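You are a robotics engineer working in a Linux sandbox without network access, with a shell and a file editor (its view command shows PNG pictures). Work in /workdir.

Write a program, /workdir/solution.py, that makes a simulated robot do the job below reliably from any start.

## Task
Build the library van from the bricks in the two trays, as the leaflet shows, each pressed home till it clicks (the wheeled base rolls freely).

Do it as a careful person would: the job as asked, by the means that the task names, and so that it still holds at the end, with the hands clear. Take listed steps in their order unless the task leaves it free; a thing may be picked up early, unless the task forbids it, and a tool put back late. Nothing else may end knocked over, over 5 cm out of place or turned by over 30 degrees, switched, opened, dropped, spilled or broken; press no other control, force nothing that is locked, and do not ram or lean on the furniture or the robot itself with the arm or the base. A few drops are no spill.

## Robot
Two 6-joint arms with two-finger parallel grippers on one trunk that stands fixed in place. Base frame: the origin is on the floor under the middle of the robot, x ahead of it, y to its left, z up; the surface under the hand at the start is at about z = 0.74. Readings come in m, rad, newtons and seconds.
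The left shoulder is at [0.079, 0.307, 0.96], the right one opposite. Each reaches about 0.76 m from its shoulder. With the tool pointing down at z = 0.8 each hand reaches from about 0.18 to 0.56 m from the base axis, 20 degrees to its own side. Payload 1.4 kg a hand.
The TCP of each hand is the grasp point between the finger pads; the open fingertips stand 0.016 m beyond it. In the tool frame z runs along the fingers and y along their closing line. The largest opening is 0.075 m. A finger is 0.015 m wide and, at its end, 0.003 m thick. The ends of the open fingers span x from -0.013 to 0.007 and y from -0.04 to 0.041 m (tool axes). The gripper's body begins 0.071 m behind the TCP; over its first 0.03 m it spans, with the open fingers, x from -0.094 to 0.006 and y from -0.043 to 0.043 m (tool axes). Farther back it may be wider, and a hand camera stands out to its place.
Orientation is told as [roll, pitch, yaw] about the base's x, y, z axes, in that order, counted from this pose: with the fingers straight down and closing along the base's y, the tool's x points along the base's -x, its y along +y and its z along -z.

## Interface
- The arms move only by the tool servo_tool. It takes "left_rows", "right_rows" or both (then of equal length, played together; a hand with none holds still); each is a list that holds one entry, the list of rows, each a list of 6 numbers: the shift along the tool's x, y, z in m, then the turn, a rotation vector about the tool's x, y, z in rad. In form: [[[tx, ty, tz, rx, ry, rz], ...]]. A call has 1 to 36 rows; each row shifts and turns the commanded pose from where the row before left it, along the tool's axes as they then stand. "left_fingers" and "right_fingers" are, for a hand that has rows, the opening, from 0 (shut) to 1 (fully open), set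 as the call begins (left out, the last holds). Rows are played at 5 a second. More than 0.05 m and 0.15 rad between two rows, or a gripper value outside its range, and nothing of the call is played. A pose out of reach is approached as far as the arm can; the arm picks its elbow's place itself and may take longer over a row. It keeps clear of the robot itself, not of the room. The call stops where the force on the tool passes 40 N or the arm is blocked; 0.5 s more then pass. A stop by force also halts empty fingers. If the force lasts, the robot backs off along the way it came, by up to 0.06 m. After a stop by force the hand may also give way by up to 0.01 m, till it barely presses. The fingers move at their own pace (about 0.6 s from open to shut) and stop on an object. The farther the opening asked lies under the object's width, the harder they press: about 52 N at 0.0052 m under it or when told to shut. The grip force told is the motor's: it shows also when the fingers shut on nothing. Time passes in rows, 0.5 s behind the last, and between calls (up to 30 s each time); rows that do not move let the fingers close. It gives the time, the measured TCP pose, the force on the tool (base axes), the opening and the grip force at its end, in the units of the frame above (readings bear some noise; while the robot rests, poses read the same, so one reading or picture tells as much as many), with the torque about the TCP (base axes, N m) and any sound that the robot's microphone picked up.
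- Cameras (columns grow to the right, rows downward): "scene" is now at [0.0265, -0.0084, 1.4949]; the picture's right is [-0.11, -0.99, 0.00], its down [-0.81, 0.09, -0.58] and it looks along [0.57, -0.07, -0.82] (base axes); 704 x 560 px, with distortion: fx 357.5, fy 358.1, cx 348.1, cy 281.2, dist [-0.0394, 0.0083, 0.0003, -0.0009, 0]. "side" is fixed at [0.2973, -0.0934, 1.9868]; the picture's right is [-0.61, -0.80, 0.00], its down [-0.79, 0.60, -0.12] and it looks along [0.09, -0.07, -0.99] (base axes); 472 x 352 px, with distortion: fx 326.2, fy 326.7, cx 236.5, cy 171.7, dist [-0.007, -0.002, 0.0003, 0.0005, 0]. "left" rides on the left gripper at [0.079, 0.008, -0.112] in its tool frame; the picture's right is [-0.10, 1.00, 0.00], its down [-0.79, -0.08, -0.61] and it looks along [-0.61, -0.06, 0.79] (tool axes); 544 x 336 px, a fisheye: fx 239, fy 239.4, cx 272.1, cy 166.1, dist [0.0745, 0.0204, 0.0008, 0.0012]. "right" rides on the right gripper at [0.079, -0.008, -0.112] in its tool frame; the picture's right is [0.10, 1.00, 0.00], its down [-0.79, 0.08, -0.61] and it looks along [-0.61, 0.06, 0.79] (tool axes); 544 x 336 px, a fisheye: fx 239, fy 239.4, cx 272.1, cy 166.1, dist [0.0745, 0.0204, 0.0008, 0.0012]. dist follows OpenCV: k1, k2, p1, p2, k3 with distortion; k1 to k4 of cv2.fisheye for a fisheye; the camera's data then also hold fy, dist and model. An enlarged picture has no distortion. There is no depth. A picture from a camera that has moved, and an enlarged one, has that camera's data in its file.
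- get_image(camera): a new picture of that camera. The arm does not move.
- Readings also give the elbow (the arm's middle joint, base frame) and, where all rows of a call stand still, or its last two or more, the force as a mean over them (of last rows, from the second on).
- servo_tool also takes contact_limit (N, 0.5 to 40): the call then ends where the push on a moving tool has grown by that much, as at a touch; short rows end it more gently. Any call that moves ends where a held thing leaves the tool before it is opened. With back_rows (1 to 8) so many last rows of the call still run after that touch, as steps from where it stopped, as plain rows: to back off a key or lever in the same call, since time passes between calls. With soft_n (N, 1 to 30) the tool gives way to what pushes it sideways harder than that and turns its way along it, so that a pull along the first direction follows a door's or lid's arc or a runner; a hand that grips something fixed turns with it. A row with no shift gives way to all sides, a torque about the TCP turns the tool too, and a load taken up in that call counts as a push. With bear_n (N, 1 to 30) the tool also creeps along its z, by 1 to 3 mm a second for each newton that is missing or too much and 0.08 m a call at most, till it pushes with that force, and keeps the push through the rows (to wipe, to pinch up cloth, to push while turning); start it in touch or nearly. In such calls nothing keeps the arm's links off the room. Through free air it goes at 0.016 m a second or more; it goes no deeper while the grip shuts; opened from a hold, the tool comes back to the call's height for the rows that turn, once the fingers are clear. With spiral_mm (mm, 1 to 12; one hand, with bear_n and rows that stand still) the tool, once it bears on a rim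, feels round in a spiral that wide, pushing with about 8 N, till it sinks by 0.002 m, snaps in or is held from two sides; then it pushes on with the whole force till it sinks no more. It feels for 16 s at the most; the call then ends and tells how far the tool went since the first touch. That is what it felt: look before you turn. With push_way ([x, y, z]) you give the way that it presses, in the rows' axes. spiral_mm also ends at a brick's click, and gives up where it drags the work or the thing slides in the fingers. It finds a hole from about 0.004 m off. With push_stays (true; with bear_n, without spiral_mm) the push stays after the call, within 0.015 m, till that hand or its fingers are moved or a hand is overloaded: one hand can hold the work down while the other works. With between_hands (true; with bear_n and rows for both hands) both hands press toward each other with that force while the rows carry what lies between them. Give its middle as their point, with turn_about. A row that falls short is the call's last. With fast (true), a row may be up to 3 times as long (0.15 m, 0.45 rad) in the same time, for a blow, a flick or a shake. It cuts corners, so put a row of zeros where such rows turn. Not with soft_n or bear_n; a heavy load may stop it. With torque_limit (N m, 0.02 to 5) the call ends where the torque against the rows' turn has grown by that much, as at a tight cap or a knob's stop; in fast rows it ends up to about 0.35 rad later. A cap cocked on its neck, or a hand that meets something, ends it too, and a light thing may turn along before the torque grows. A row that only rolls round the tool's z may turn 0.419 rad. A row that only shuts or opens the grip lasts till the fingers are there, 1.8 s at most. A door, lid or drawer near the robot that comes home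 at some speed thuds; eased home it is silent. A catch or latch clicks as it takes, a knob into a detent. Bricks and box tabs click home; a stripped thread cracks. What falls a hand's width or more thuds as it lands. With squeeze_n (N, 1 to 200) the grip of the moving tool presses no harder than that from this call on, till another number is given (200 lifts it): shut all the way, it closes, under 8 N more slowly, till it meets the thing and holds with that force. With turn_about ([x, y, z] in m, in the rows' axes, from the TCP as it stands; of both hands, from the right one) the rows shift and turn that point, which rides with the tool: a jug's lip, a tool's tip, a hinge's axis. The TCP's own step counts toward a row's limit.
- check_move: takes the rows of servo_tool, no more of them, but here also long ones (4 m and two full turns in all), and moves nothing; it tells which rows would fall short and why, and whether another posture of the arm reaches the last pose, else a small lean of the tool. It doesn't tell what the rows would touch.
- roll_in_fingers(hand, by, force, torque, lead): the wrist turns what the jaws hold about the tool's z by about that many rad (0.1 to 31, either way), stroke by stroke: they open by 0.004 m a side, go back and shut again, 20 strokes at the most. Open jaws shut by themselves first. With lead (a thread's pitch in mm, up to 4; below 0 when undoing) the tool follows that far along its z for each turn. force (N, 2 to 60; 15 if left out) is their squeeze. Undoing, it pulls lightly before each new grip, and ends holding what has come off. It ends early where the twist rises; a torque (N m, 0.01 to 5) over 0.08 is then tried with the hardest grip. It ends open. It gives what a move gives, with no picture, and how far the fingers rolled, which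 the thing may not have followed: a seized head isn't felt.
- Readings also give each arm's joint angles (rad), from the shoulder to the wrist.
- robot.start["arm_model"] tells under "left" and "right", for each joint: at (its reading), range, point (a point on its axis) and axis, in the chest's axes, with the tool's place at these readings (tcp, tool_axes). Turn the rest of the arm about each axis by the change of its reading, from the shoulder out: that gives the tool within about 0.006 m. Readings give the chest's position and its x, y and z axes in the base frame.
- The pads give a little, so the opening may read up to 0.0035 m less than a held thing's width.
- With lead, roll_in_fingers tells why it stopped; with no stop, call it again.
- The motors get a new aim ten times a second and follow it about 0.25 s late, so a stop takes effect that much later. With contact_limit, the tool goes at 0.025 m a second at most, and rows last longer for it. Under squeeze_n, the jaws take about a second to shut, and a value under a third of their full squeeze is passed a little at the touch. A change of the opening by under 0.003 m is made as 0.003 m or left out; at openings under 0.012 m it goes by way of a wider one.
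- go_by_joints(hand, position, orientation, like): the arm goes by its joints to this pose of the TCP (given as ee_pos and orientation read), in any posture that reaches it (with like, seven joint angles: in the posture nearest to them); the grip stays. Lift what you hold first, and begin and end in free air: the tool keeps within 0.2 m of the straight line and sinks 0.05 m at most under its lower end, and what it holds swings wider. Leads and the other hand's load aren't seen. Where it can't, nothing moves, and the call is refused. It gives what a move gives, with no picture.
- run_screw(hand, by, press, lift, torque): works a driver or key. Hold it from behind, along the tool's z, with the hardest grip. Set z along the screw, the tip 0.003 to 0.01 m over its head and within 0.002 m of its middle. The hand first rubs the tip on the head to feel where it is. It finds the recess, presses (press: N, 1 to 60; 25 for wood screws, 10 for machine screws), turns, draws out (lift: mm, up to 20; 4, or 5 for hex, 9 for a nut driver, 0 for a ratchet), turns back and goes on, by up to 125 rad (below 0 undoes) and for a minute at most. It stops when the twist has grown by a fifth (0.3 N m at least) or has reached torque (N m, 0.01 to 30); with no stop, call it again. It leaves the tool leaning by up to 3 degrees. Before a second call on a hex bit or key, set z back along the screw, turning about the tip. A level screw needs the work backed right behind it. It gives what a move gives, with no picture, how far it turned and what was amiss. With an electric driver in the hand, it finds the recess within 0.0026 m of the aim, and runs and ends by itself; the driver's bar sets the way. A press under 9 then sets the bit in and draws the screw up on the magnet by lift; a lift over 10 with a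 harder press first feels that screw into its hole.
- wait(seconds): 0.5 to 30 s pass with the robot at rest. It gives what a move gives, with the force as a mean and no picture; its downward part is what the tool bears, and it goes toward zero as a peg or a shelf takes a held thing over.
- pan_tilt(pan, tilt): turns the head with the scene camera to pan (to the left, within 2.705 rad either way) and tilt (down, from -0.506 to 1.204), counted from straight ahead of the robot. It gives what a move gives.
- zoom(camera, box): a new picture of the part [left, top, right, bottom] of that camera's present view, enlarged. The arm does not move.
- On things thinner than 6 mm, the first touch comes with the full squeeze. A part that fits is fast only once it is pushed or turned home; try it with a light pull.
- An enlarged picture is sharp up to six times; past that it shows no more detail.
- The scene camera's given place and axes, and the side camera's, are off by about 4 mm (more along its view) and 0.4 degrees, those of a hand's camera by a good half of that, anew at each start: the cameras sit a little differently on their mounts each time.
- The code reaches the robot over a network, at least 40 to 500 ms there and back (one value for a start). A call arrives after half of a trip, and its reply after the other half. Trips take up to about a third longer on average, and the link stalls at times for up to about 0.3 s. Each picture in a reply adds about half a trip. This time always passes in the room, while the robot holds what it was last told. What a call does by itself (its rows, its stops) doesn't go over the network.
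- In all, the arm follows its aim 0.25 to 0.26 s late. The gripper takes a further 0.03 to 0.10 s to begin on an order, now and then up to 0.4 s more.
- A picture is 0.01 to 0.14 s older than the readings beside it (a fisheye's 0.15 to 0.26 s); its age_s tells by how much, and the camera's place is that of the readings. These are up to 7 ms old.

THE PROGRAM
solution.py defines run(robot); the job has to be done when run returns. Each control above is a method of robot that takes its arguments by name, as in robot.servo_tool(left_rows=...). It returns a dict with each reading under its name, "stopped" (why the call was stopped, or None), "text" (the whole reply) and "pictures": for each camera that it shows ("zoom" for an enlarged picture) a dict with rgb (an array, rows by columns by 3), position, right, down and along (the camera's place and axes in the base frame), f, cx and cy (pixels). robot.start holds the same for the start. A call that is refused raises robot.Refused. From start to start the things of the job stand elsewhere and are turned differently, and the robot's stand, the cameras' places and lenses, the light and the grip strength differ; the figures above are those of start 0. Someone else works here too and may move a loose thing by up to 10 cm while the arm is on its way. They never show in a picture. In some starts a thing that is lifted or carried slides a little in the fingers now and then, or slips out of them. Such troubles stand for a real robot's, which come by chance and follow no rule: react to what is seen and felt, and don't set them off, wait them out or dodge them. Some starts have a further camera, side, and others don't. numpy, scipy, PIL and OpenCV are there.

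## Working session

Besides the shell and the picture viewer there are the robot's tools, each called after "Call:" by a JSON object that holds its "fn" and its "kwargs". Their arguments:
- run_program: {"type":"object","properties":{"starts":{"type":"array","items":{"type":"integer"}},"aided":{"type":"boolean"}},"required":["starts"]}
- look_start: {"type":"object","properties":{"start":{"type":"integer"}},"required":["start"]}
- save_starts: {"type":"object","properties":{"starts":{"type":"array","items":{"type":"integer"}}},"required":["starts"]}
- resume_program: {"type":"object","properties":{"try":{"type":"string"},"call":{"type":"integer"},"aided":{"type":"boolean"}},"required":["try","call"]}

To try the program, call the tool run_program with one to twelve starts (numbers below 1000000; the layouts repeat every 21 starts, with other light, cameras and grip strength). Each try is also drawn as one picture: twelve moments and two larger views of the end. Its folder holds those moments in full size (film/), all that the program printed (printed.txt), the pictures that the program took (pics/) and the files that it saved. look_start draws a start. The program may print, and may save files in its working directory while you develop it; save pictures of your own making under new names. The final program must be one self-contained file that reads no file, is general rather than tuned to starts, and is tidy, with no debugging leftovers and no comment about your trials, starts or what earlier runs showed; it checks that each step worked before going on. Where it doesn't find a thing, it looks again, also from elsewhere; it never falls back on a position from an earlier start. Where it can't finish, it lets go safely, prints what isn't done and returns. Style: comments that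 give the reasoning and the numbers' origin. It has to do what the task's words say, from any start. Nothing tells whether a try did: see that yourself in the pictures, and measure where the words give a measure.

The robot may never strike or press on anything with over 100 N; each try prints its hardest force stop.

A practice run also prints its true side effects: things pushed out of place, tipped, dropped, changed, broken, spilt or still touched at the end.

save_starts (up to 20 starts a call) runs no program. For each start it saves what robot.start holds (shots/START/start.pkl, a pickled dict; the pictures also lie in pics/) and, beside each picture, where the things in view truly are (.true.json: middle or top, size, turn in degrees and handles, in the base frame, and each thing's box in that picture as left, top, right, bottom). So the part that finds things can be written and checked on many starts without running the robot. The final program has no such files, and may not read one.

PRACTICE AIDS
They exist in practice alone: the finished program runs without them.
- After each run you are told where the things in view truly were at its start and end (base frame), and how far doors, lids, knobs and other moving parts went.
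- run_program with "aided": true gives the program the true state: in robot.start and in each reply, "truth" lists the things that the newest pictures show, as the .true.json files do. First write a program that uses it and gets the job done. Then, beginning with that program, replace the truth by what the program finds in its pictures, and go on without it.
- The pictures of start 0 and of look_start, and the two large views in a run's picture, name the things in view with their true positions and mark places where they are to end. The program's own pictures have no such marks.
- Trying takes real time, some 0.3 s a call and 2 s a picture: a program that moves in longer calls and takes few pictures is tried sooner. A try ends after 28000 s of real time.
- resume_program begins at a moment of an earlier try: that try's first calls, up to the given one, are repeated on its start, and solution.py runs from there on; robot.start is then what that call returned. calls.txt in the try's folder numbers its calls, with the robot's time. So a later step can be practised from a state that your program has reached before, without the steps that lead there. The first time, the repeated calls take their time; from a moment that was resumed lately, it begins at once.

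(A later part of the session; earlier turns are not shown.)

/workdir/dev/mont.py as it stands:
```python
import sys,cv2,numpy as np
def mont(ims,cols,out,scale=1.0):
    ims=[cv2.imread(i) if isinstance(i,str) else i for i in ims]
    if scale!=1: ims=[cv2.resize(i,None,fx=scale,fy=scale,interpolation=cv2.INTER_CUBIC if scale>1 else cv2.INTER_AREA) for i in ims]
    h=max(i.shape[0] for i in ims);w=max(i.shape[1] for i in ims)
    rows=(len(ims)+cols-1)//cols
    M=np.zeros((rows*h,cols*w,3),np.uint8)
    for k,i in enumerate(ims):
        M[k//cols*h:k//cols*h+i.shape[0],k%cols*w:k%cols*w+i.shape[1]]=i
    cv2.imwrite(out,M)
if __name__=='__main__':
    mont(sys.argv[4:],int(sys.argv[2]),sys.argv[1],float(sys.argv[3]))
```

```bash
cd /workdir && head -60 runs/039_start144/notes.txt | cut -c1-220; ls runs/039_start144/fits | head -40 | tr '\n' ' '
```

```text
360 PICK hand=left part=yellow brick 1x2 cost=0.317 reach=0.286
360 travel hand=left route=1 room=26
362 locate hand=left part=yellow brick 1x2 score=0.658 miss=[-0.0 2.8 -0.5 -0.1 0.0 -0.0]
364 locate hand=left part=yellow brick 1x2 score=0.543 miss=[2.3 -0.6 -0.4 -0.0 -0.1 0.4]
364   above miss=[1.0 -1.7 -27.0 0.3 0.2 0.3] room=2.87
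366 locate hand=left part=yellow brick 1x2 score=0.535 miss=[-0.5 -0.6 0.4 -0.1 0.2 0.0]
366   above miss=[1.4 0.9 -25.1 -0.1 0.1 0.0] room=2.87
367   at grip miss=[0.3 0.5 -2.3 -0.0 -0.2 0.0] force=[-1.2 -0.4 -0.4]
368   shut miss=[0.3 0.5 -2.3 -0.0 -0.2 0.0] force=[-0.5 -0.8 0.1] opening=0.0307
370 hold score=0.511 miss=[0.1 -0.0 -0.1 -0.2 0.2 -0.1] opening=0.0307 hold=[1.5 0.0 28.5 -127.2 -127.2 0.2]
370 travel hand=left route=2 room=24.6
372 hold score=0.55 miss=[0.0 0.2 0.3 -0.2 0.0 0.0] opening=0.0307 hold=[1.5 0.1 28.6 -127.0 -127.3 -0.3]
373 locate hand=left part=black base score=0.568 miss=[2.2 0.2 -0.0 0.1 0.0 0.0]
377 TROUBLE what=the yellow brick 1x2 is not in the fingers
381 locate hand=left part=black base score=0.509 miss=[-1.2 -1.1 0.3 -0.2 -0.0 -0.0]
382 SEEK evidence=[22, 17, 16, 15, 13, 13, 7, 6, 5, 1, 1, 1]
382 travel hand=left route=1 room=26
392 SURVEY missing=[] lying=['yellow brick 1x2']
392 PICK hand=left part=yellow brick 1x2 cost=0 reach=0.35
392 travel hand=left route=1 room=26
394 locate hand=left part=yellow brick 1x2 score=0.176 miss=[3.1 -5.2 -2.4 2.0 3.7 0.3]
395 locate hand=left part=yellow brick 1x2 score=0 miss=[3.2 -35.0 -4.7 0.8 -0.8 0.2]
395 TROUBLE what=the yellow brick 1x2 is not where it was
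397 travel hand=left route=1 room=26
407 SURVEY missing=['yellow brick 1x2'] lying=[]
407 travel hand=left route=1 room=26
409 locate hand=left part=black base score=0.474 miss=[-1.0 -3.1 1.4 -0.6 -0.0 -0.0]
409 travel hand=left route=1 room=26
411 SEARCH missing=['yellow brick 1x2'] evidence=[86, 80, 59, 52]
411 travel hand=left route=1 room=26
413 SEARCH missing=['yellow brick 1x2'] evidence=[86, 80, 59, 52]
413 travel hand=left route=1 room=26
415 SEARCH missing=['yellow brick 1x2'] evidence=[86, 80, 59, 52]
415 travel hand=left route=1 room=26
417 SEARCH missing=['yellow brick 1x2'] evidence=[86, 80, 59, 52]
417 travel hand=left route=1 room=26
419 SEARCH missing=['yellow brick 1x2'] evidence=[86, 80, 59, 52]
419 travel hand=left route=1 room=26
421 SEARCH missing=['yellow brick 1x2'] evidence=[86, 80, 59, 52]
421 travel hand=left route=1 room=26
423 SEARCH missing=['yellow brick 1x2'] evidence=[86, 80, 59, 52]
423 travel hand=left route=1 room=26
425 SEARCH missing=['yellow brick 1x2'] evidence=[86, 80, 59, 52]
425 travel hand=left route=1 room=26
428 SEARCH missing=['yellow brick 1x2'] evidence=[86, 80, 59, 52]
428 travel hand=left route=1 room=26
430 SEARCH missing=['yellow brick 1x2'] evidence=[86, 80, 59, 52]
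430 travel hand=left route=1 room=26
432 SEARCH missing=['yellow brick 1x2'] evidence=[86, 80, 59, 52]
432 travel hand=left route=1 room=26
434 SEARCH missing=['yellow brick 1x2'] evidence=[86, 80, 59, 52]
434 travel hand=left route=1 room=26
436 SEARCH missing=['yellow brick 1x2'] evidence=[86, 80, 59, 52]
436 travel hand=left route=1 room=26
439 SEARCH missing=['yellow brick 1x2'] evidence=[86, 80, 59, 52]
439 travel hand=left route=1 room=26
442 SEARCH missing=['yellow brick 1x2'] evidence=[86, 80, 59, 52]
442 travel hand=left route=1 room=26
444 SEARCH missing=['yellow brick 1x2'] evidence=[86, 80, 59, 52]
444 travel hand=left route=1 room=26
0362.jpg 0364.jpg 0366.jpg 0370.jpg 0372.jpg 0373.jpg 0381.jpg 0382.jpg 0392.jpg 0394.jpg 0395.jpg 0407.jpg 0409.jpg 0411.jpg 0413.jpg 0415.jpg 0417.jpg 0419.jpg 0421.jpg 0423.jpg 0425.jpg 0428.jpg 0430.jpg 0432.jpg 0434.jpg 0436.jpg 0439.jpg 0442.jpg 0444.jpg 0446.jpg 0448.jpg 0451.jpg 0453.jpg 0455.jpg 0457.jpg 0459.jpg 0461.jpg 0463.jpg 0465.jpg 0467.jpg 
```

```bash
cd /workdir/runs/039_start144/fits && python /workdir/dev/mont.py /tmp/m.png 3 1.0 0381.jpg 0382.jpg 0394.jpg 0395.jpg 0409.jpg 0411.jpg; ls ../pics | sed -n 1,30p | tr '\n' ' '
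```

```text
409_zoom.json 409_zoom.png 411_zoom.json 411_zoom.png 413_zoom.json 413_zoom.png 415_zoom.json 415_zoom.png 419_zoom.json 419_zoom.png 421_zoom.json 421_zoom.png 422_zoom.json 422_zoom.png 431_zoom.json 431_zoom.png 432_zoom.json 432_zoom.png 435_zoom.json 435_zoom.png 436_zoom.json 436_zoom.png 437_zoom.json 437_zoom.png 438_zoom.json 438_zoom.png 439_zoom.json 439_zoom.png 440_zoom.json 440_zoom.png 
```

View /tmp/m.png

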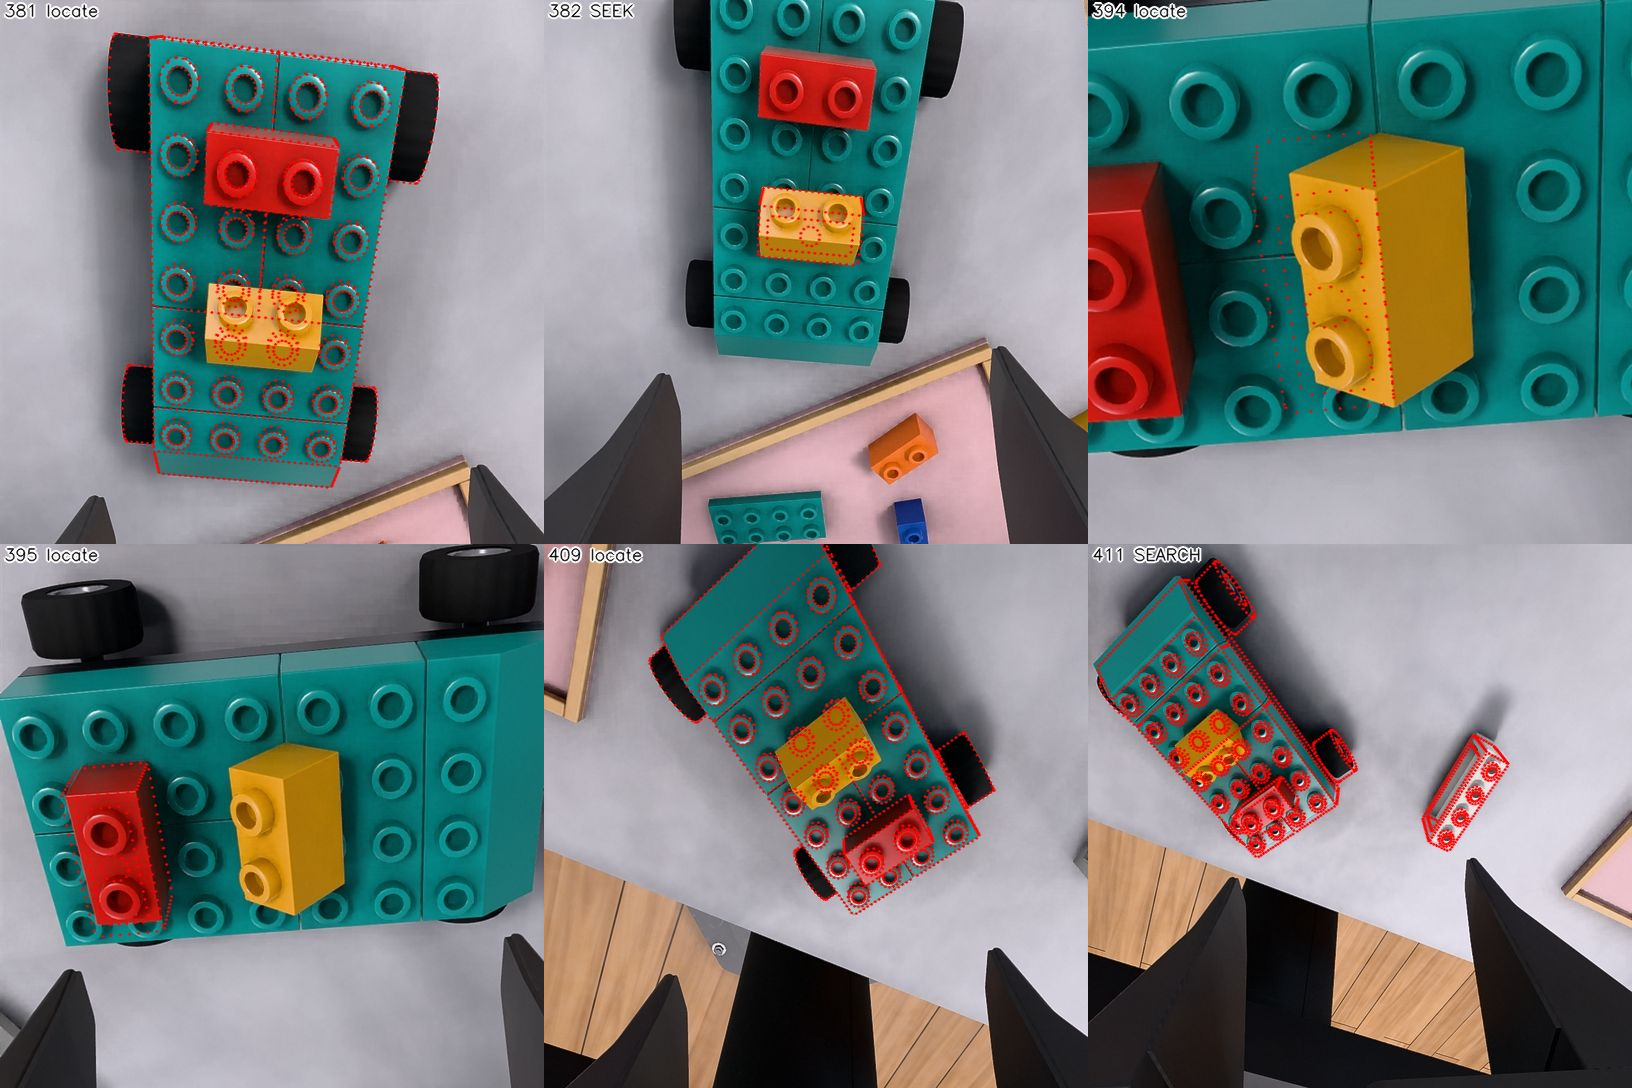

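```bash
cd /workdir && cat src/35_survey.py
```

```text
# ---------------------------------------------------------------------------
# Finding the things on the table with the scene camera
# ---------------------------------------------------------------------------

TABLE = 0.74                        # height of the table, as the task gives it
TRAY_FLOOR, TRAY_RIM_TOP, TRAY_RIM = 6 * MM, 13 * MM, 6 * MM

# Range of hue (degrees) of each plastic with the table as grey, and its least saturation.
HUES = {"red": (-20, 13, 0.5), "orange": (13, 32, 0.5), "yellow": (32, 60, 0.5), "green": (85, 157, 0.3),
        "teal": (157, 197, 0.35), "blue": (197, 243, 0.4), "purple": (243, 300, 0.3)}
WOOD_SATURATION = 0.7   # the trays' rims have the hue of the warm ones, but stay under this


def lens_pixels(data, local):
    """Where points, in the camera's axes, fall in its plain (distorted) picture."""
    local = np.asarray(local, float)
    off_axis = np.hypot(local[..., 0], local[..., 1]) + 1e-9
    if data["model"] == "fisheye":
        radius, terms = np.arctan2(off_axis, local[..., 2]), data["dist"]
    else:
        radius, terms = off_axis / local[..., 2], data["dist"][:2]
    radius = radius * (1 + sum(k * radius ** (2 * i + 2) for i, k in enumerate(terms)))
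    return local[..., :2] * (radius / off_axis)[..., None] * (data["f"], data["fy"]) + (data["cx"], data["cy"])


def stitch(tiles, points):
    """Enlarged pictures of one camera at rest, blended into one picture that just holds these points."""
    f = float(np.median([tile["f"] for tile in tiles]))
    corners = np.array([(-tile["cx"] / tile["f"], -tile["cy"] / tile["f"]) for tile in tiles]) * f
    local = apply(inverse(camera_pose(tiles[0])), points)
    pixels = f * local[:, :2] / local[:, 2:]
    origin, size = pixels.min(0), tuple(int(n) for n in np.ptp(pixels, axis=0))
    total, weight = np.zeros(size[::-1] + (3,), np.float32), np.zeros(size[::-1], np.float32)
    for tile, corner in zip(tiles, corners):
        place = np.c_[np.eye(2) * f / tile["f"], corner - origin]
        inward = [np.minimum(np.arange(n), np.arange(n)[::-1]) for n in tile["rgb"].shape[:2]]
        share = cv2.warpAffine(np.minimum.outer(*inward).astype(np.float32), place, size)
        total += share[..., None] * cv2.warpAffine(tile["rgb"].astype(np.float32), place, size,
                                                   flags=cv2.INTER_CUBIC, borderMode=cv2.BORDER_REPLICATE)
        weight += share
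    rgb = (total / (weight[..., None] + 1e-6)).clip(0, 255).astype(np.uint8)
    return dict(tiles[0], rgb=rgb, f=f, cx=-origin[0], cy=-origin[1])


def disc(diameter):
    return cv2.getStructuringElement(cv2.MORPH_ELLIPSE, (int(diameter) | 1,) * 2)


def morph(mask, operation, diameter):
    return cv2.morphologyEx(mask.astype(np.uint8), operation, disc(diameter)) > 0


def table_grey(colours):
    """The table's colour among colours from the table and the trays: their less red half."""
    colours = colours.reshape(-1, 3)
    redness = colours[:, 0] / (colours.sum(1) + 1)
    return np.median(colours[redness <= np.median(redness)], 0)


def hue_saturation_value(image, grey):
    return cv2.split(cv2.cvtColor(image / np.float32(grey), cv2.COLOR_RGB2HSV))


def hue_gap(hue, other):
    return np.abs((hue - other + 180) % 360 - 180)


def colour_mask(colour, hue, saturation, value, lenient=False):
    """Where a picture has that colour; if lenient, also in shade, under glare or with the tray mirrored in it."""
    if colour == "white":
        return (value > 0.4) & (saturation < 0.35) if lenient else (value > 0.6) & (saturation < 0.28)
    low, high, least = HUES[colour]
    return ((hue_gap(hue, (low + high) / 2) < (high - low) / 2 + 5 * lenient)
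            & (saturation > least * (0.6 if lenient else 1)) & (value > 0.2))


class Furniture:
    """The table's front edge, the trays and the leaflet, from a plain scene picture."""

    STEP = 2 * MM

    def __init__(self, data):
        xs, ys = np.arange(0.14, 0.92, self.STEP), np.arange(-0.85, 0.85, self.STEP)
        self.origin = np.array([xs[0], ys[0]])
        x, y = np.meshgrid(xs, ys, indexing="ij")

        def from_above(height):
            local = apply(inverse(camera_pose(data)), np.dstack([x, y, np.full_like(x, height)]))
            return cv2.remap(cv2.GaussianBlur(data["rgb"].astype(np.float32), (0, 0), 0.7),
                             lens_pixels(data, local).astype(np.float32), None, cv2.INTER_LINEAR)

        view = from_above(TABLE)
        grey = table_grey(view[(x > 0.32) & (x < 0.66) & (np.abs(y) < 0.45)])
        hue, saturation, value = hue_saturation_value(view, grey)
        # The floor and the table's edge band are wood: walk from the robot until the wood ends.
        wood = (saturation > 0.25) | (value < 0.5)
        self.front = float(xs[np.argmax(wood[:, np.abs(ys) < 0.3].mean(1) < 0.35)])

        # The table's sides are the two edges, about 1.2 m apart, that run all the way back from there.
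        step = np.abs(np.roll(view, 2, 1) - np.roll(view, -2, 1)).max(2)[(xs > self.front + 0.01) & (xs < 0.8)]
        lines = np.sqrt(np.percentile(step, 30, axis=0)) * (np.abs(ys) < 0.83)
        pairs = np.add.outer(lines, lines) * (np.abs(ys - ys[:, None] - 1.2) < 0.03)
        self.sides = ys[list(np.unravel_index(pairs.argmax(), pairs.shape))]

        # The leaflet is the one wide thing behind the parts that is brighter than the table.
        paper = morph((value > 1.08 * np.median(value[(x > 0.6) & (np.abs(y) < 0.4) & (x < 0.7)]))
                      & (x > 0.6) & (np.abs(y) < 0.42) & (saturation < 0.25) & (hue_gap(hue, 350) > 25),
                      cv2.MORPH_CLOSE, 5)
        self.leaflet = self.near_edge(paper, value)

        hue, saturation, value = hue_saturation_value(from_above(TABLE + TRAY_RIM_TOP), grey)
        tray = ((hue_gap(hue, 350) < 25) & (saturation > 0.08) | (hue_gap(hue, 30) < 20) & (saturation > 0.25))
        tray = morph(tray & self.on_table(x, y, 0.01) & (x > self.front + 0.02), cv2.MORPH_CLOSE, 3)
        self.trays = [self.rectangle_in(tray & (side * y > -0.05)) for side in (1, -1)]
        self.trays = [tray for tray in self.trays if tray is not None]
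        self.rims = Solids([hull for tray in self.trays for hull in self.rims_of(*tray)])
        self.solids = self.rims
        if self.leaflet is not None:
            self.solids += Solids([[(x + back, y, TABLE + z) for x, y in self.leaflet
                                    for back, z in ((0, -0.02), (0.05, 0.3), (0.15, 0.3), (0.15, -0.02))]])

    def largest(self, mask, narrowest):
        """Outline points (base frame) of the largest patch, without holes and narrow outgrowths."""
        filled = np.zeros(mask.shape, np.uint8)
        cv2.drawContours(filled, cv2.findContours(mask.astype(np.uint8), cv2.RETR_EXTERNAL,
                                                  cv2.CHAIN_APPROX_NONE)[0], -1, 1, -1)
        outlines = cv2.findContours(morph(filled, cv2.MORPH_OPEN, narrowest / self.STEP).astype(np.uint8),
                                    cv2.RETR_EXTERNAL, cv2.CHAIN_APPROX_NONE)[0]
        if not outlines:
            return None
        return max(outlines, key=cv2.contourArea)[:, 0, ::-1] * self.STEP + self.origin

    def near_edge(self, mask, value):
        """The two ends of the leaflet's foot: a line through the mask's near side, as far as an edge runs there."""
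        outline = self.largest(mask, 0.05)
        if outline is None:
            return None
        ys = np.linspace(outline[:, 1].min() + 0.06, outline[:, 1].max() - 0.06, 15)
        xs = np.array([outline[np.abs(outline[:, 1] - y) < 2 * self.STEP, 0].min() for y in ys])
        slope = np.median((xs[7:] - xs[:-7]) / (ys[7:] - ys[:-7]))
        crossing, middle = np.median(xs - slope * ys), ys.mean()
        ys = middle + np.arange(-0.36, 0.36, self.STEP)
        cells = np.rint((np.c_[crossing + slope * ys, ys] - self.origin) / self.STEP).astype(int)
        across = value[np.clip(cells[:, :1] + np.arange(-5, 6), 0, len(value) - 1), cells[:, 1:]]
        edge = morph(np.ptp(across, axis=1)[None] > 0.06, cv2.MORPH_CLOSE, 7)[0] | (np.abs(ys - middle) < 0.07)
        run = np.cumsum(~edge)
        ends = ys[run == run[len(ys) // 2]][[0, -1]]
        return np.c_[crossing + slope * ends, ends]

    def rectangle_in(self, mask):
        """Pose and half sizes of a tray. Medians of its sides ignore bricks that touch it."""
        outline = self.largest(mask, 0.06)
        if outline is None:
            return None
        middle = (outline.min(0) + outline.max(0)) / 2

        def sides(yaw):
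            local = (outline - middle) @ turn((0, 0, yaw))[:2, :2]
            axis = np.abs(local / np.abs(local).max(0)).argmax(1)
            groups = [local[(axis == a) & (sign * local[:, a] > 0), a] for a in (0, 1) for sign in (-1, 1)]
            places = np.array([np.median(group) for group in groups])
            return sum(np.minimum(np.abs(g - p), 4 * MM).sum() for g, p in zip(groups, places)), places

        yaw = min(np.arange(-45, 45, 0.5) * DEG, key=lambda yaw: sides(yaw)[0])
        places = sides(yaw)[1].reshape(2, 2)
        return flat(*middle, TABLE, yaw) @ shift(*places.mean(1)), np.ptp(places, axis=1) / 2 + self.STEP / 2

    @staticmethod
    def rims_of(frame, half):
        x, y = half
        rims = (((-x, -y), (TRAY_RIM - x, y)), ((x - TRAY_RIM, -y), (x, y)),
                ((-x, -y), (x, TRAY_RIM - y)), ((-x, y - TRAY_RIM), (x, y)))
        return [apply(frame, box_corners((*low, -0.02), (*high, TRAY_RIM_TOP))) for low, high in rims]

    def level(self, point):
        """Height of what lies under this point: the table or a tray's floor."""
        inside = any((np.abs(apply(inverse(frame), np.r_[point[:2], TABLE])[:2]) < half).all()
                     for frame, half in self.trays)
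        return TABLE + inside * TRAY_FLOOR

    def on_table(self, x, y, margin):
        return (x > self.front + margin) & (x < 0.8) & (y > self.sides[0] + margin) & (y < self.sides[1] - margin)

    def work_space(self):
        """Corners of the space over the table in which the parts lie."""
        return box_corners((self.front - 0.02, self.sides[0] - 0.02, TABLE), (0.76, self.sides[1] + 0.02, TABLE + 0.05))

    def on_leaflet(self, x, y):
        """Mask of the points of the table that lie behind the leaflet's foot."""
        if self.leaflet is None:
            return np.zeros(np.shape(x), bool)
        (x0, y0), (x1, y1) = self.leaflet
        return (x > np.interp(y, (y0, y1), (x0, x1)) - 6 * MM) & (y > y0 - 0.01) & (y < y1 + 0.01)

    def settled(self, shape, frame):
        return shape.settled(self.level(apply(frame, shape.middle)), frame)


def silhouette(picture, solids, grow=0):
    """Mask of the picture that these bodies cover."""
    mask = np.zeros(picture.rgb.shape[:2], np.uint8)
    for hull in solids.hulls:
        outline = cv2.convexHull(np.rint(picture.project(hull)[0].clip(-2e4, 2e4)).astype(np.int32))
        cv2.fillConvexPoly(mask, outline, 1)
        if grow:
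            cv2.polylines(mask, [outline], True, 1, 2 * grow)
    return mask > 0


class Part:
    """A loose thing as last seen."""

    def __init__(self, colour, kind, frame=np.eye(4), shape=None):
        self.colour, self.kind, self.frame, self.shape = colour, kind, frame, shape or SHAPES[kind]
        self.evidence = 0.0     # how clearly the picture in which it was found showed it
        self.seen_as = None     # what ties a hand's sightings of it together

    def __str__(self):
        return f"{self.colour} {self.kind}"

    @property
    def middle(self):
        return apply(self.frame, self.shape.middle)

    @property
    def solids(self):
        return self.shape.solids.moved(self.frame)

    @property
    def rest(self):
        return self.shape.rest_at(self.frame)

    @property
    def bottom(self):
        return apply(self.frame, self.shape.corners)[:, 2].min()

    @property
    def perched(self):
        """Whether it lies on the van."""
        return self.bottom > TABLE + DECK_BOTTOM

    def overlaps(self, other):
        inner = box_points(self.shape.middle + (self.shape.box.hulls[0] - self.shape.middle) * 0.75, 5 * MM)
        space = other.shape.bodies if other.kind == "base" else other.shape.box     # with a window's opening
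        return space.distance(apply(inverse(other.frame) @ self.frame, inner)).min() < -MM

    def on_each_side(self):
        return [Part(self.colour, self.kind, rest, self.shape) for rest in self.shape.rests]


def distinct_yaws(model):
    """The yaws that differ to the eye, as closely as the part's size needs."""
    span = 360 // len(symmetries(model.kind)) if model.shape is SHAPES[model.kind] else 360
    if abs(model.frame[2, 2]) < 0.9:    # half a turn gives what lying on the opposite side would
        span = max(span, 180)
    size = max(model.shape.high - model.shape.low)
    return np.arange(0, span, 15 if size < 0.025 else 9 if size < 0.05 else 6 if size < 0.1 else 4) * DEG


def matches_near(picture, mask, models, pixel, reach, level, screens=None):
    """Parts like these models (which give a kind and how it lies) around a pixel of their colour's mask.

    level gives the height of what lies under a point.
    """
    near = picture.on_level(pixel, TABLE + 0.015)
    hidden = False if screens is None else silhouette(picture, screens)
    for model in models:
        shape = model.shape
        lying = shape.set_on(level(near), model.frame)
        middle = apply(lying, shape.middle)
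        spot = picture.on_level(pixel, middle[2])
        guesses = [flat(*spot, yaw) @ shift(*-middle) @ lying for yaw in distinct_yaws(model)]
        for _, guess in search(picture, shape, guesses, reach, cell=1.3 * MM)[:3]:
            guess = shape.set_on(level(apply(guess, shape.middle)), guess)
            fit = refine(picture, shape, guess, lying_spread(0.01, *picture.level_spread, 0.2), 2.5 * MM, screens)
            part = Part(model.colour, model.kind, fit.frame, shape)
            inside = silhouette(picture, part.solids)
            if fit.count and inside.any():
                part.evidence = evidence_of(fit, (mask | hidden)[inside].mean(), model.colour in HUES)
                yield part


def best_set(candidates, wanted):
    """Of these candidates, those with most evidence that neither overlap nor are more than is wanted."""
    distinct = []
    for part in sorted(candidates, key=lambda part: -part.evidence):
        if not any(other.kind == part.kind and np.linalg.norm(other.middle - part.middle) < 5 * MM
                   for other in distinct):
            distinct.append(part)

    def best(rest, wanted):
        rest = [part for part in rest if part.kind in wanted]
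        if not rest:
            return []
        first, still_wanted = rest[0], list(wanted)
        still_wanted.remove(first.kind)
        apart = [part for part in rest[1:] if not clashes[id(first), id(part)]]
        return max([first] + best(apart, still_wanted), best(rest[1:], wanted),
                   key=lambda parts: sum(part.evidence for part in parts))

    distinct = distinct[:18]
    clashes = {(id(a), id(b)): a.overlaps(b) or b.overlaps(a) for a, b in itertools.combinations(distinct, 2)}
    return best(distinct, wanted)


class Overview:
    """A view of the table with about 1.5 pixels to the millimetre, sorted by colours.

    known: the parts that are not looked for. credible: a further test of each candidate.
    """

    def __init__(self, picture, furniture, known=(), credible=lambda part: True):
        self.picture, self.furniture, self.known, self.credible = picture, furniture, list(known), credible
        corners = np.float32([(0, 0), (1, 0), (1, 1), (0, 1)] * picture.size)
        to_table = cv2.getPerspectiveTransform(corners, np.float32(picture.on_level(corners, TABLE)[:, :2]))
        x, y = cv2.split(cv2.perspectiveTransform(
            np.dstack(np.meshgrid(*(np.arange(n, dtype=np.float32) for n in picture.size))), to_table))
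        self.open = furniture.on_table(x, y, -0.004) & ~furniture.on_leaflet(x, y)
        grey = table_grey(picture.smooth[self.open & (x > 0.32) & (x < 0.66) & (np.abs(y) < 0.45)][::50])
        for part in known:
            self.open &= ~silhouette(picture, part.solids, grow=6)
        _, saturation, value = tones = hue_saturation_value(picture.smooth, grey)
        # Seeds are where a part surely is, and colours all that may belong to it.
        self.colours = {colour: colour_mask(colour, *tones, lenient=colour in HUES) for colour in (*HUES, "white")}
        self.seeds = {colour: colour_mask(colour, *tones) for colour in HUES}
        black = (value < 0.33) & ~np.any(list(self.seeds.values()), 0)
        wood = silhouette(picture, furniture.rims, grow=6) | (x < furniture.front + 6 * MM)
        for colour in ("red", "orange", "yellow"):
            self.seeds[colour] &= ~wood | (saturation > WOOD_SATURATION)
        # White parts hardly differ from the table in colour, but they are full of edges.
        coloured = black | (saturation > 0.28)
        steep = cv2.magnitude(*picture.slopes).mean(2) > 1.3 * picture.faint
        edgy = morph(steep & self.open & ~morph(coloured, cv2.MORPH_DILATE, 9), cv2.MORPH_CLOSE, 19)
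        self.seeds.update(white=morph(edgy, cv2.MORPH_OPEN, 9),
                          black=morph(morph(black, cv2.MORPH_CLOSE, 9), cv2.MORPH_OPEN, 11))
        self.colours["black"] = coloured | edgy     # the base gets built on

    def candidates(self, models):
        """All that looks like one of these models, which are of one colour."""
        picture, colour, found = self.picture, models[0].colour, []
        rest = morph(self.seeds[colour] & self.open, cv2.MORPH_OPEN, 3)
        for _ in range(30):
            # The thickest patch that is left comes first.
            density = cv2.blur(rest.astype(np.float32), (41, 41))
            pixel = np.array(cv2.minMaxLoc(cv2.blur(density, (21, 21)))[3])
            scale = picture.scale_at(picture.on_level(pixel, TABLE))
            if density.max() * 41 ** 2 < 110 * (MM * scale) ** 2:
                break
            reach = 0.07 if colour == "black" else 0.03
            half = int((reach + max(max(model.shape.high - model.shape.low) for model in models) * 0.7) * scale)
            corner = np.maximum(pixel - half, 0)
            cut = np.s_[corner[1]:pixel[1] + half, corner[0]:pixel[0] + half]
            detail = picture.cut_out(cut)
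            parts = [part for part in matches_near(detail, self.colours[colour][cut], models,
                                                   pixel - corner, reach, self.furniture.level)
                     if part.evidence > 5 and self.credible(part) and self.furniture.on_table(*part.middle[:2], 0)
                     and not self.furniture.on_leaflet(*part.middle[:2]) and not any(map(part.overlaps, self.known))]
            found += parts
            before = rest[cut].sum()
            for part in sorted(parts, key=lambda part: -part.evidence)[:1]:
                rest[cut] &= ~silhouette(detail, part.solids, grow=5)
            if before - rest[cut].sum() < 100:
                rest = cv2.circle(rest.astype(np.uint8), tuple(map(int, pixel)), 32, 0, -1) > 0
        return found

    def find(self, wanted):
        """The wanted parts (models, one for each), as far as they are found. They get masked out."""
        parts = []
        for colour in sorted({model.colour for model in wanted}, key=lambda colour: colour == "white"):
            kinds = [model.kind for model in wanted if model.colour == colour]
            for sides in (np.s_[:1], np.s_[1:]):    # what does not stand upright may have fallen over
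                models = {model.kind: model for model in wanted if model.colour == colour and model.kind in kinds}
                models = [lying for model in models.values() for lying in model.on_each_side()[sides]]
                for part in best_set(self.candidates(models), kinds) if models else ():
                    self.open &= ~silhouette(self.picture, part.solids)
                    self.known.append(part)
                    parts.append(part)
                    kinds.remove(part.kind)
        return parts
```

```bash
cd /workdir && cat src/30_vision.py
```

```text
# ---------------------------------------------------------------------------
# Fitting a model to a picture
# ---------------------------------------------------------------------------

class Picture:
    """An enlarged (so undistorted) picture, with the camera's pose in the base frame."""

    def __init__(self, data, camera=None):
        self.rgb = np.asarray(data["rgb"])
        self.f, self.centre = data["f"], np.array([data["cx"], data["cy"]])
        self.size = np.array(self.rgb.shape[1::-1])
        self.camera = camera_pose(data) if camera is None else camera
        # How well a level's height and tilt are known in it: a hand's camera is less sure of its place.
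        self.level_spread = (0.5 * MM, 0.005) if camera is None else (5 * MM, 0.02)
        self.smooth = cv2.GaussianBlur(self.rgb.astype(np.float32), (0, 0), 1.0)
        self.slopes = [cv2.Sobel(self.smooth, cv2.CV_32F, 1 - axis, axis, scale=1 / 8) for axis in (0, 1)]
        # What counts as a faint edge: well above the grain, and less where it is dark.
        grain = np.median(np.abs(self.slopes[0][::3, ::3]))
        light = cv2.blur(self.smooth.mean(2), (7, 7))
        self.faint = (1.0 + 4 * grain) * (0.35 + light / 220)
        self.fields = {}

    @property
    def eye(self):
        return self.camera[:3, 3]

    def cut_out(self, cut):
        """The part [rows, columns] as a picture of its own."""
        other = copy.copy(self)
        other.rgb, other.smooth, other.faint = self.rgb[cut], self.smooth[cut], self.faint[cut]
        other.slopes, other.fields = [slope[cut] for slope in self.slopes], {}
        other.centre = self.centre - (cut[1].start, cut[0].start)
        other.size = np.array(other.rgb.shape[1::-1])
        return other

    def project(self, points):
        """Pixels and depths of base-frame points."""
        local = apply(inverse(self.camera), points)
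        depth = np.maximum(local[..., 2:], 1e-3)
        return self.f * local[..., :2] / depth + self.centre, depth[..., 0]

    def on_level(self, pixels, height):
        """Where the rays of these pixels meet a level plane."""
        pixels = np.asarray(pixels, float)
        rays = np.concatenate([(pixels - self.centre) / self.f, np.ones_like(pixels[..., :1])], -1)
        rays = rays @ self.camera[:3, :3].T
        return self.eye + rays * (height - self.eye[2]) / rays[..., 2:]

    def holds(self, pixels, margin=2):
        return ((pixels > margin) & (pixels < self.size - 1 - margin)).all(-1)

    def scale_at(self, point):
        """Pixels per metre there."""
        return self.f / self.project(point)[1]

    def sample(self, image, pixels):
        pixels = np.asarray(pixels, np.float32)
        grid = pixels.reshape(len(pixels), -1, 2)
        found = cv2.remap(image, grid, None, cv2.INTER_LINEAR, borderMode=cv2.BORDER_REPLICATE)
        return found.reshape(pixels.shape[:-1] + image.shape[2:])

    def edges_across(self, pixels, normals, reach):
        """Offsets and weights (0 to 1) of all edges that cross each short search line."""
        steps = np.arange(-reach - 1, reach + 2)
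        spots = pixels[:, None] + steps[:, None] * normals[:, None]
        gx, gy = (self.sample(slope, spots) for slope in self.slopes)
        nx, ny = normals[:, 0, None, None], normals[:, 1, None, None]
        across = np.sqrt(((gx * nx + gy * ny) ** 2).mean(2))
        along = np.sqrt(((gx * ny - gy * nx) ** 2).mean(2))
        before, here, after = across[:, :-2], across[:, 1:-1], across[:, 2:]
        peak = (here > before) & (here >= after)
        offsets = steps[1:-1] + np.where(peak, 0.5 * (before - after) / (before - 2 * here + after - 1e-9), 0)
        faint = self.sample(self.faint, spots[:, 1:-1])
        clear = np.maximum(here - 1.5 * along[:, 1:-1], 0) ** 2
        return offsets, peak * clear / (here ** 2 + faint ** 2)

    def direction_field(self, shrink):
        """Edge direction (doubled angle) times certainty, at a coarser scale."""
        if shrink not in self.fields:
            small = cv2.resize(self.smooth, None, fx=1 / shrink, fy=1 / shrink, interpolation=cv2.INTER_AREA)
            faint = cv2.resize(self.faint, small.shape[1::-1], interpolation=cv2.INTER_AREA)
            gx, gy = (cv2.Sobel(small, cv2.CV_32F, 1 - axis, axis, scale=1 / 8) for axis in (0, 1))
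            xx, yy, xy = (gx * gx).mean(2), (gy * gy).mean(2), (gx * gy).mean(2)
            norm = xx + yy + (faint * (1 + 0.5 * shrink)) ** 2
            self.fields[shrink] = np.dstack([(xx - yy) / norm, 2 * xy / norm])
        return self.fields[shrink]


def camera_pose(data):
    return axes_pose([data[axis] for axis in ("right", "down", "along")], data["position"])


def visible_edges(picture, shape, frame, screens=None):
    """The model's edge points that neither it nor the screens (base frame) hide."""
    edges = shape.seen_from(apply(inverse(frame), picture.eye))
    if screens is not None:
        edges = edges[~screens.hide(apply(frame, edges[:, :3]), picture.eye, grow=0.7 * MM)]
    return edges


def trace(picture, edges, frame):
    """Pixels of edge points and the edges' normals in the picture."""
    pixels = picture.project(apply(frame, edges[:, :3]))[0]
    tangents = picture.project(apply(frame, edges[:, :3] + 1e-4 * edges[:, 3:]))[0] - pixels
    tangents /= np.linalg.norm(tangents, axis=1)[:, None] + 1e-12
    return pixels, tangents[:, ::-1] * (1, -1)


def search(picture, shape, guesses, reach, screens=None, cell=0.9 * MM, lying=True):
    """Slide each guess over the picture; give (score, pose) of its best match, best first.

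    A match scores the agreement of the edges' directions, which averages to
    nothing over clutter. The pose is moved along the level it is lying on, or
    else square to the line of sight.
    """
    scale = picture.scale_at(apply(guesses[0], shape.middle))
    if picture.f / scale < 0.03:    # at or behind the camera
        return []
    shrink = max(1, round(scale * cell))
    span = int(reach * scale / shrink) + 1
    field = cv2.copyMakeBorder(picture.direction_field(shrink), *[2 * span] * 4, cv2.BORDER_CONSTANT)
    windows = np.lib.stride_tricks.sliding_window_view(field, (2 * span + 1, 2 * span + 1), (0, 1))
    matches = []
    for guess in guesses:
        pixels, normals = trace(picture, visible_edges(picture, shape, guess, screens), guess)
        cells = np.rint((pixels + 0.5) / shrink - 0.5).astype(int) + span
        # One point to a cell, or a face seen edge-on would outweigh the rest; and 400 are enough.
        chosen = np.sort(np.unique(cells @ (1, 1j), return_index=True)[1])
        chosen = chosen[np.linspace(0, len(chosen) - 1, min(len(chosen), 400)).astype(int)]
        cells, normals = cells[chosen], normals[chosen]
        inside = ((cells >= 0) & (cells < windows.shape[1::-1])).all(1)
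        if inside.sum() < 12:
            continue
        nx, ny = normals[inside].T
        wanted = np.stack([nx * nx - ny * ny, 2 * nx * ny], 1).astype(np.float32)
        scores = np.tensordot(wanted, windows[cells[inside, 1], cells[inside, 0]], 2) / len(cells)
        row, column = np.unravel_index(scores.argmax(), scores.shape)
        middle = apply(guess, shape.middle)
        pixel = picture.project(middle)[0] + (np.array([column, row]) - span) * shrink
        ray = picture.camera[:3, :3] @ np.r_[(pixel - picture.centre) / picture.f, 1]
        normal = np.array([0, 0, 1]) if lying else ray
        spot = picture.eye + ray * ((middle - picture.eye) @ normal) / (ray @ normal)
        matches.append((float(scores.max()), pose(position=spot - middle) @ guess))
    return sorted(matches, key=lambda match: -match[0])


class Fit:
    """A fitted pose, the share of the model's edge points found there, and how many there are."""

    def __init__(self, frame, score=0.0, count=0):
        self.frame, self.score, self.count = frame, score, count


def lying_spread(sideways, height, tilt, yaw):
    """The spread, for refine, of something that lies on a level."""
    return [sideways, sideways, height, tilt, tilt, yaw]


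def refine(picture, shape, guess, spread, reach=2 * MM, screens=None, prior=None):
    """Pull the model's edges onto the picture's.

    spread: how far the pose may be from the prior (default: the guess), as three
    shifts and three turns in the base's axes. Every edge near a model point
    pulls on it, inside a window that narrows step by step.
    """
    frame, prior = guess, guess if prior is None else prior
    per_spread = np.kron(np.eye(2), prior[:3, :3]) / np.array(spread)[:, None]
    stiffness = per_spread.T @ per_spread
    scale = picture.scale_at(apply(guess, shape.middle))
    widest = np.clip(reach * scale, 2, 60)
    for stage, window in enumerate((widest, max(2.0, widest / 2), 2.0)):
        if stage != 1:
            edges = visible_edges(picture, shape, frame, screens)
        pixels, normals = trace(picture, edges, frame)
        inside = picture.holds(pixels)
        if inside.sum() < 12:
            return Fit(guess)
        points, pixels, normals = edges[inside, :3], pixels[inside], normals[inside]
        offsets, weights = picture.edges_across(pixels, normals, int(window) + 2)
        # How each point moves along its normal when the pose changes.
        local = inverse(picture.camera) @ frame
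        x, y, z = apply(local, points).T
        nx, ny = normals.T
        pull = np.stack([nx, ny, -(nx * x + ny * y) / z], 1) * (picture.f / z)[:, None] @ local[:3, :3]
        rates = np.hstack([pull, np.cross(points, pull)])
        away, change = twist_of(inverse(prior) @ frame), np.zeros(6)
        for width in np.geomspace(window / 2, max(0.8, window / 5), 7):
            near = weights * np.exp(-0.5 * ((offsets - (rates @ change)[:, None]) / width) ** 2)
            total = near.sum(1)
            targets = (near * offsets).sum(1) / (total + 1e-9)
            # Neighbouring points err alike, so each counts as thrice as vague as the window.
            trust = total / (total + 0.3) / (3 * width) ** 2
            normal = rates.T @ (rates * trust[:, None]) + stiffness
            change = np.linalg.solve(normal, rates.T @ (trust * targets) - stiffness @ away)
        frame = frame @ pose_of(change)
    # Points that fall together in the picture, as those of a face seen edge-on do, count as one.
    shares = 1 / cKDTree(pixels).query_ball_point(pixels, MM * scale, return_length=True)
    return Fit(frame, float(np.average(near.max(1), weights=shares)), shares.sum())


def evidence_of(fit, filled=1.0, coloured=False):
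    """Edges found count for a model and edges missed against it, so a small part does not
    win by fitting a piece of a large one. It also counts how far its colour fills it."""
    return fit.count * ((fit.score + 0.1 * coloured) * min(1.0, filled / 0.8) - 0.2)


def fit_near(picture, shape, frame, reach, spread, screens):
    """The best fit within reach of that pose."""
    # Sliding a guess over the picture keeps its size, so there are guesses at several distances.
    sight = unit(apply(frame, shape.middle) - picture.eye)
    depth, wide, guesses = reach * np.linalg.norm(sight[:2]) + 2 * MM, reach > 8 * MM, [frame]
    yaws = (-8, -4, 0, 4, 8) if wide else (0,)
    for far in (0, -0.4, 0.4, -0.8, 0.8) if wide else (0, -0.7, 0.7):
        yawed = [shift(*sight * depth * far) @ turned(frame, yaw * DEG) for yaw in yaws]
        guesses += [match for _, match in search(picture, shape, yawed, reach, screens, lying=False)[:1]]
    fit = max((refine(picture, shape, guess, spread, 3 * MM, screens) for guess in guesses), key=lambda fit: fit.score)
    return refine(picture, shape, fit.frame, spread, 1.2 * MM, screens)


def in_right_row(picture, shape, fit, spread, screens):
    """Studs repeat, so a fair fit can be whole rows off. This moves it to the best row."""
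    rows, columns = np.minimum(np.rint(shape.high[:2] / PITCH - 0.1), (3, 1))
    steps = [(x, 0) for x in range(-3, 4) if 0 < abs(x) <= rows] + [(0, y) for y in (-1, 1) if columns]
    while steps:
        other = max((refine(picture, shape, fit.frame @ shift(x * PITCH, y * PITCH), spread, 2 * MM, screens)
                     for x, y in steps), key=evidence_of)
        if evidence_of(other) < 1.1 * max(evidence_of(fit), 0) + 5:
            break
        fit = refine(picture, shape, other.frame, spread, 1.2 * MM, screens)
    return fit
```

```bash
cd /workdir && for f in runs/0[0-3]*/notes.txt; do if grep -q "TROUBLE.*\(not in the fingers\|does not sit\|left the\|slid\)" $f; then echo "== $f"; grep -B5 -A3 "TROUBLE.*\(not in the fingers\|does not sit\|left the\|slid\)" $f | cut -c1-150 | head -22; fi; done 2>/dev/null | tail -150
```

```text
== runs/029_start27/notes.txt
1204   above miss=[0.9 1.6 -24.7 -0.3 0.3 -0.1] room=5.7
1205   at grip miss=[4.1 -2.5 3.0 0.3 0.6 0.2] force=[-1.2 -1.1 -0.5]
1206   at grip miss=[2.1 2.3 0.6 -0.4 0.6 -0.1] force=[-1.9 0.7 0.1]
1207   shut miss=[1.8 2.1 0.2 -0.4 0.6 -0.1] force=[0.1 -0.3 0.2] opening=0.0736
1209 hold score=0.0588 miss=[-3.1 5.5 16.4 21.0 2.5 1.1] opening=0.0736 hold=[-1.2 0.0 36.2 -127.0 127.0 -0.7]
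1209 TROUBLE what=the white window 1x4 does not sit in the fingers as it should
1209 ck real=2537 cpu=192 mounted=13
1210 TROUBLE what=there is no room to set the white window 1x4 down
1210 ck real=2540 cpu=192 mounted=13
== runs/031_start69/notes.txt
59   shut miss=[0.1 0.2 0.6 -0.5 0.0 -0.1] force=[5.1 -1.5 -0.7] opening=0.0631
61 hold score=0.315 miss=[0.3 -0.1 -0.4 -0.4 0.1 0.1] opening=0.0631 hold=[-7.8 0.0 33.2 0.0 165.0 -0.0]
61 PUT hand=left part=black base at=[390.0 100.0 740.0 0.0 0.0 58.8]
61 travel hand=left route=2 room=14.1
62 STOPPED why=stopped in row 6 (left hand): the held thing left the tool; the commanded pose is now the measured one
62 TROUBLE what=the left arm was stopped: stopped in row 6 (left hand): the held thing left the tool; the commanded pose is now the measured one
62 ck real=187 cpu=31 mounted=0
64 travel hand=left route=1 room=18.9
74 SURVEY missing=[] lying=[]
== runs/032_start84/notes.txt
50 locate hand=right part=black base score=0.439 miss=[0.8 1.3 -0.8 0.1 -0.1 0.1]
50   above miss=[-1.1 0.3 -26.6 -0.2 -0.3 0.2] room=5.77
51   at grip miss=[-1.3 3.4 -1.8 -0.5 -0.4 0.2] force=[-1.6 -0.5 -1]
52   shut miss=[-1.3 3.4 -1.8 -0.5 -0.4 0.2] force=[4.8 0.3 0.1] opening=0.0624
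54 hold score=0.148 miss=[-2.0 11.4 4.9 20.1 0.8 -0.3] opening=0.0624 hold=[-5.1 0.0 31.6 178.5 -0.0 23.0]
54 TROUBLE what=the black base does not sit in the fingers as it should
54 ck real=248 cpu=40 mounted=0
55 PUT hand=right part=black base at=[625.3 -91.1 740.3 -13.9 -15.3 94.0]
55 travel hand=right route=1 room=11
--
79 locate hand=right part=black base score=0.446 miss=[0.1 0.3 0.5 0.1 -0.0 -0.1]
79   above miss=[0.1 1.2 -25.6 -0.2 -0.0 -0.0] room=5.77
80   at grip miss=[-0.6 -0.7 0.7 0.2 -0.1 -0.2] force=[-4.4 -1.3 0.2]
81   shut miss=[-0.7 -0.9 0.1 0.3 -0.2 -0.2] force=[-7.7 -1.7 -0.8] opening=0.0624
83 hold score=0.142 miss=[-2.6 10.5 1.9 18.8 1.3 -0.7] opening=0.0624 hold=[-0.3 0.0 28.1 180.0 -0.0 -0.3]
83 TROUBLE what=the black base does not sit in the fingers as it should
83 ck real=378 cpu=75 mounted=0
84 PUT hand=right part=black base at=[627.4 -96.5 741.0 -13.3 -14.6 94.4]
84 travel hand=right route=1 room=12.4
--
112 locate hand=right part=black base score=0.435 miss=[-0.9 0.9 -0.8 0.1 -0.0 -0.0]
112   above miss=[0.3 0.6 -24.7 -0.2 -0.0 -0.1] room=5.77
== runs/032_start90/notes.txt
290   shut miss=[-0.7 -1.3 0.6 0.1 -0.2 0.0] force=[1.3 -0.4 0.6] opening=0.0625
292 hold score=0.5 miss=[0.1 0.3 -0.6 -0.2 -0.1 -0.0] opening=0.0625 hold=[0.1 -0.0 25.6 -127.2 -127.2 0.2]
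292 MOUNT slot=teal brick 2x4 at (1, 0)
292 travel hand=left route=2 room=20.1
293 STOPPED why=stopped in row 6 (left hand): the held thing left the tool; the commanded pose is now the measured one
293 TROUBLE what=the left arm was stopped: stopped in row 6 (left hand): the held thing left the tool; the commanded pose is now the measured one
293 ck real=803 cpu=122 mounted=2
296 travel hand=left route=1 room=26
306 SURVEY missing=[] lying=[]
== runs/032_start91/notes.txt
53   above miss=[1.4 0.6 -25.6 0.2 0.1 0.0] room=5.7
54   at grip miss=[1.8 -2.1 -2.9 0.6 0.1 0.0] force=[0.6 -0.9 0.5]
55   at grip miss=[-0.6 1.4 0.1 -0.3 -0.0 -0.2] force=[-4.9 -3.8 0.1]
56   shut miss=[-0.6 0.1 -0.9 -0.1 -0.0 -0.1] force=[1.6 1.1 0.6] opening=0.0628
57 STOPPED why=stopped in row 7 (right hand): the held thing left the tool; the commanded pose is now the measured one
57 TROUBLE what=the right arm was stopped: stopped in row 7 (right hand): the held thing left the tool; the commanded pose is now the measured one
57 ck real=249 cpu=40 mounted=0
58 TROUBLE what=the black base is not in the fingers
58 ck real=250 cpu=40 mounted=0
60 travel hand=right route=1 room=26
70 SURVEY missing=[] lying=[]
== runs/032_start94/notes.txt
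490 MISSED spot=[0.0546 -2.08]
491 locate hand=left part=black base score=0.422 miss=[-0.1 -0.0 -0.1 0.0 0.1 -0.0]
492 measure seen=[1.3 -2.4 5.2 2.0 0.2 -0.9] scores=[0.285 0.388] van=[0.1 0.0 0.1 -0.0 -0.1 0.0] force=[1.8 0.2 -0.2]
492   land at at=[0.7 -2.4 3.8 2.0 0.4 -0.9] promise=0.00922
494 locate hand=left part=black base score=0.445 miss=[0.1 0.0 -0.8 0.1 0.1 -0.0]
494 TROUBLE what=the yellow brick 1x2 has slid too far in the fingers
494 ck real=1268 cpu=158 mounted=5
495 PUT hand=left part=yellow brick 1x2 at=[445.0 345.0 746.0 0.0 0.0 165.0]
495 travel hand=left route=1 room=19.7
== runs/039_start144/notes.txt
368   shut miss=[0.3 0.5 -2.3 -0.0 -0.2 0.0] force=[-0.5 -0.8 0.1] opening=0.0307
370 hold score=0.511 miss=[0.1 -0.0 -0.1 -0.2 0.2 -0.1] opening=0.0307 hold=[1.5 0.0 28.5 -127.2 -127.2 0.2]
370 travel hand=left route=2 room=24.6
372 hold score=0.55 miss=[0.0 0.2 0.3 -0.2 0.0 0.0] opening=0.0307 hold=[1.5 0.1 28.6 -127.0 -127.3 -0.3]
373 locate hand=left part=black base score=0.568 miss=[2.2 0.2 -0.0 0.1 0.0 0.0]
377 TROUBLE what=the yellow brick 1x2 is not in the fingers
381 locate hand=left part=black base score=0.509 miss=[-1.2 -1.1 0.3 -0.2 -0.0 -0.0]
382 SEEK evidence=[22, 17, 16, 15, 13, 13, 7, 6, 5, 1, 1, 1]
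382 travel hand=left route=1 room=26
```

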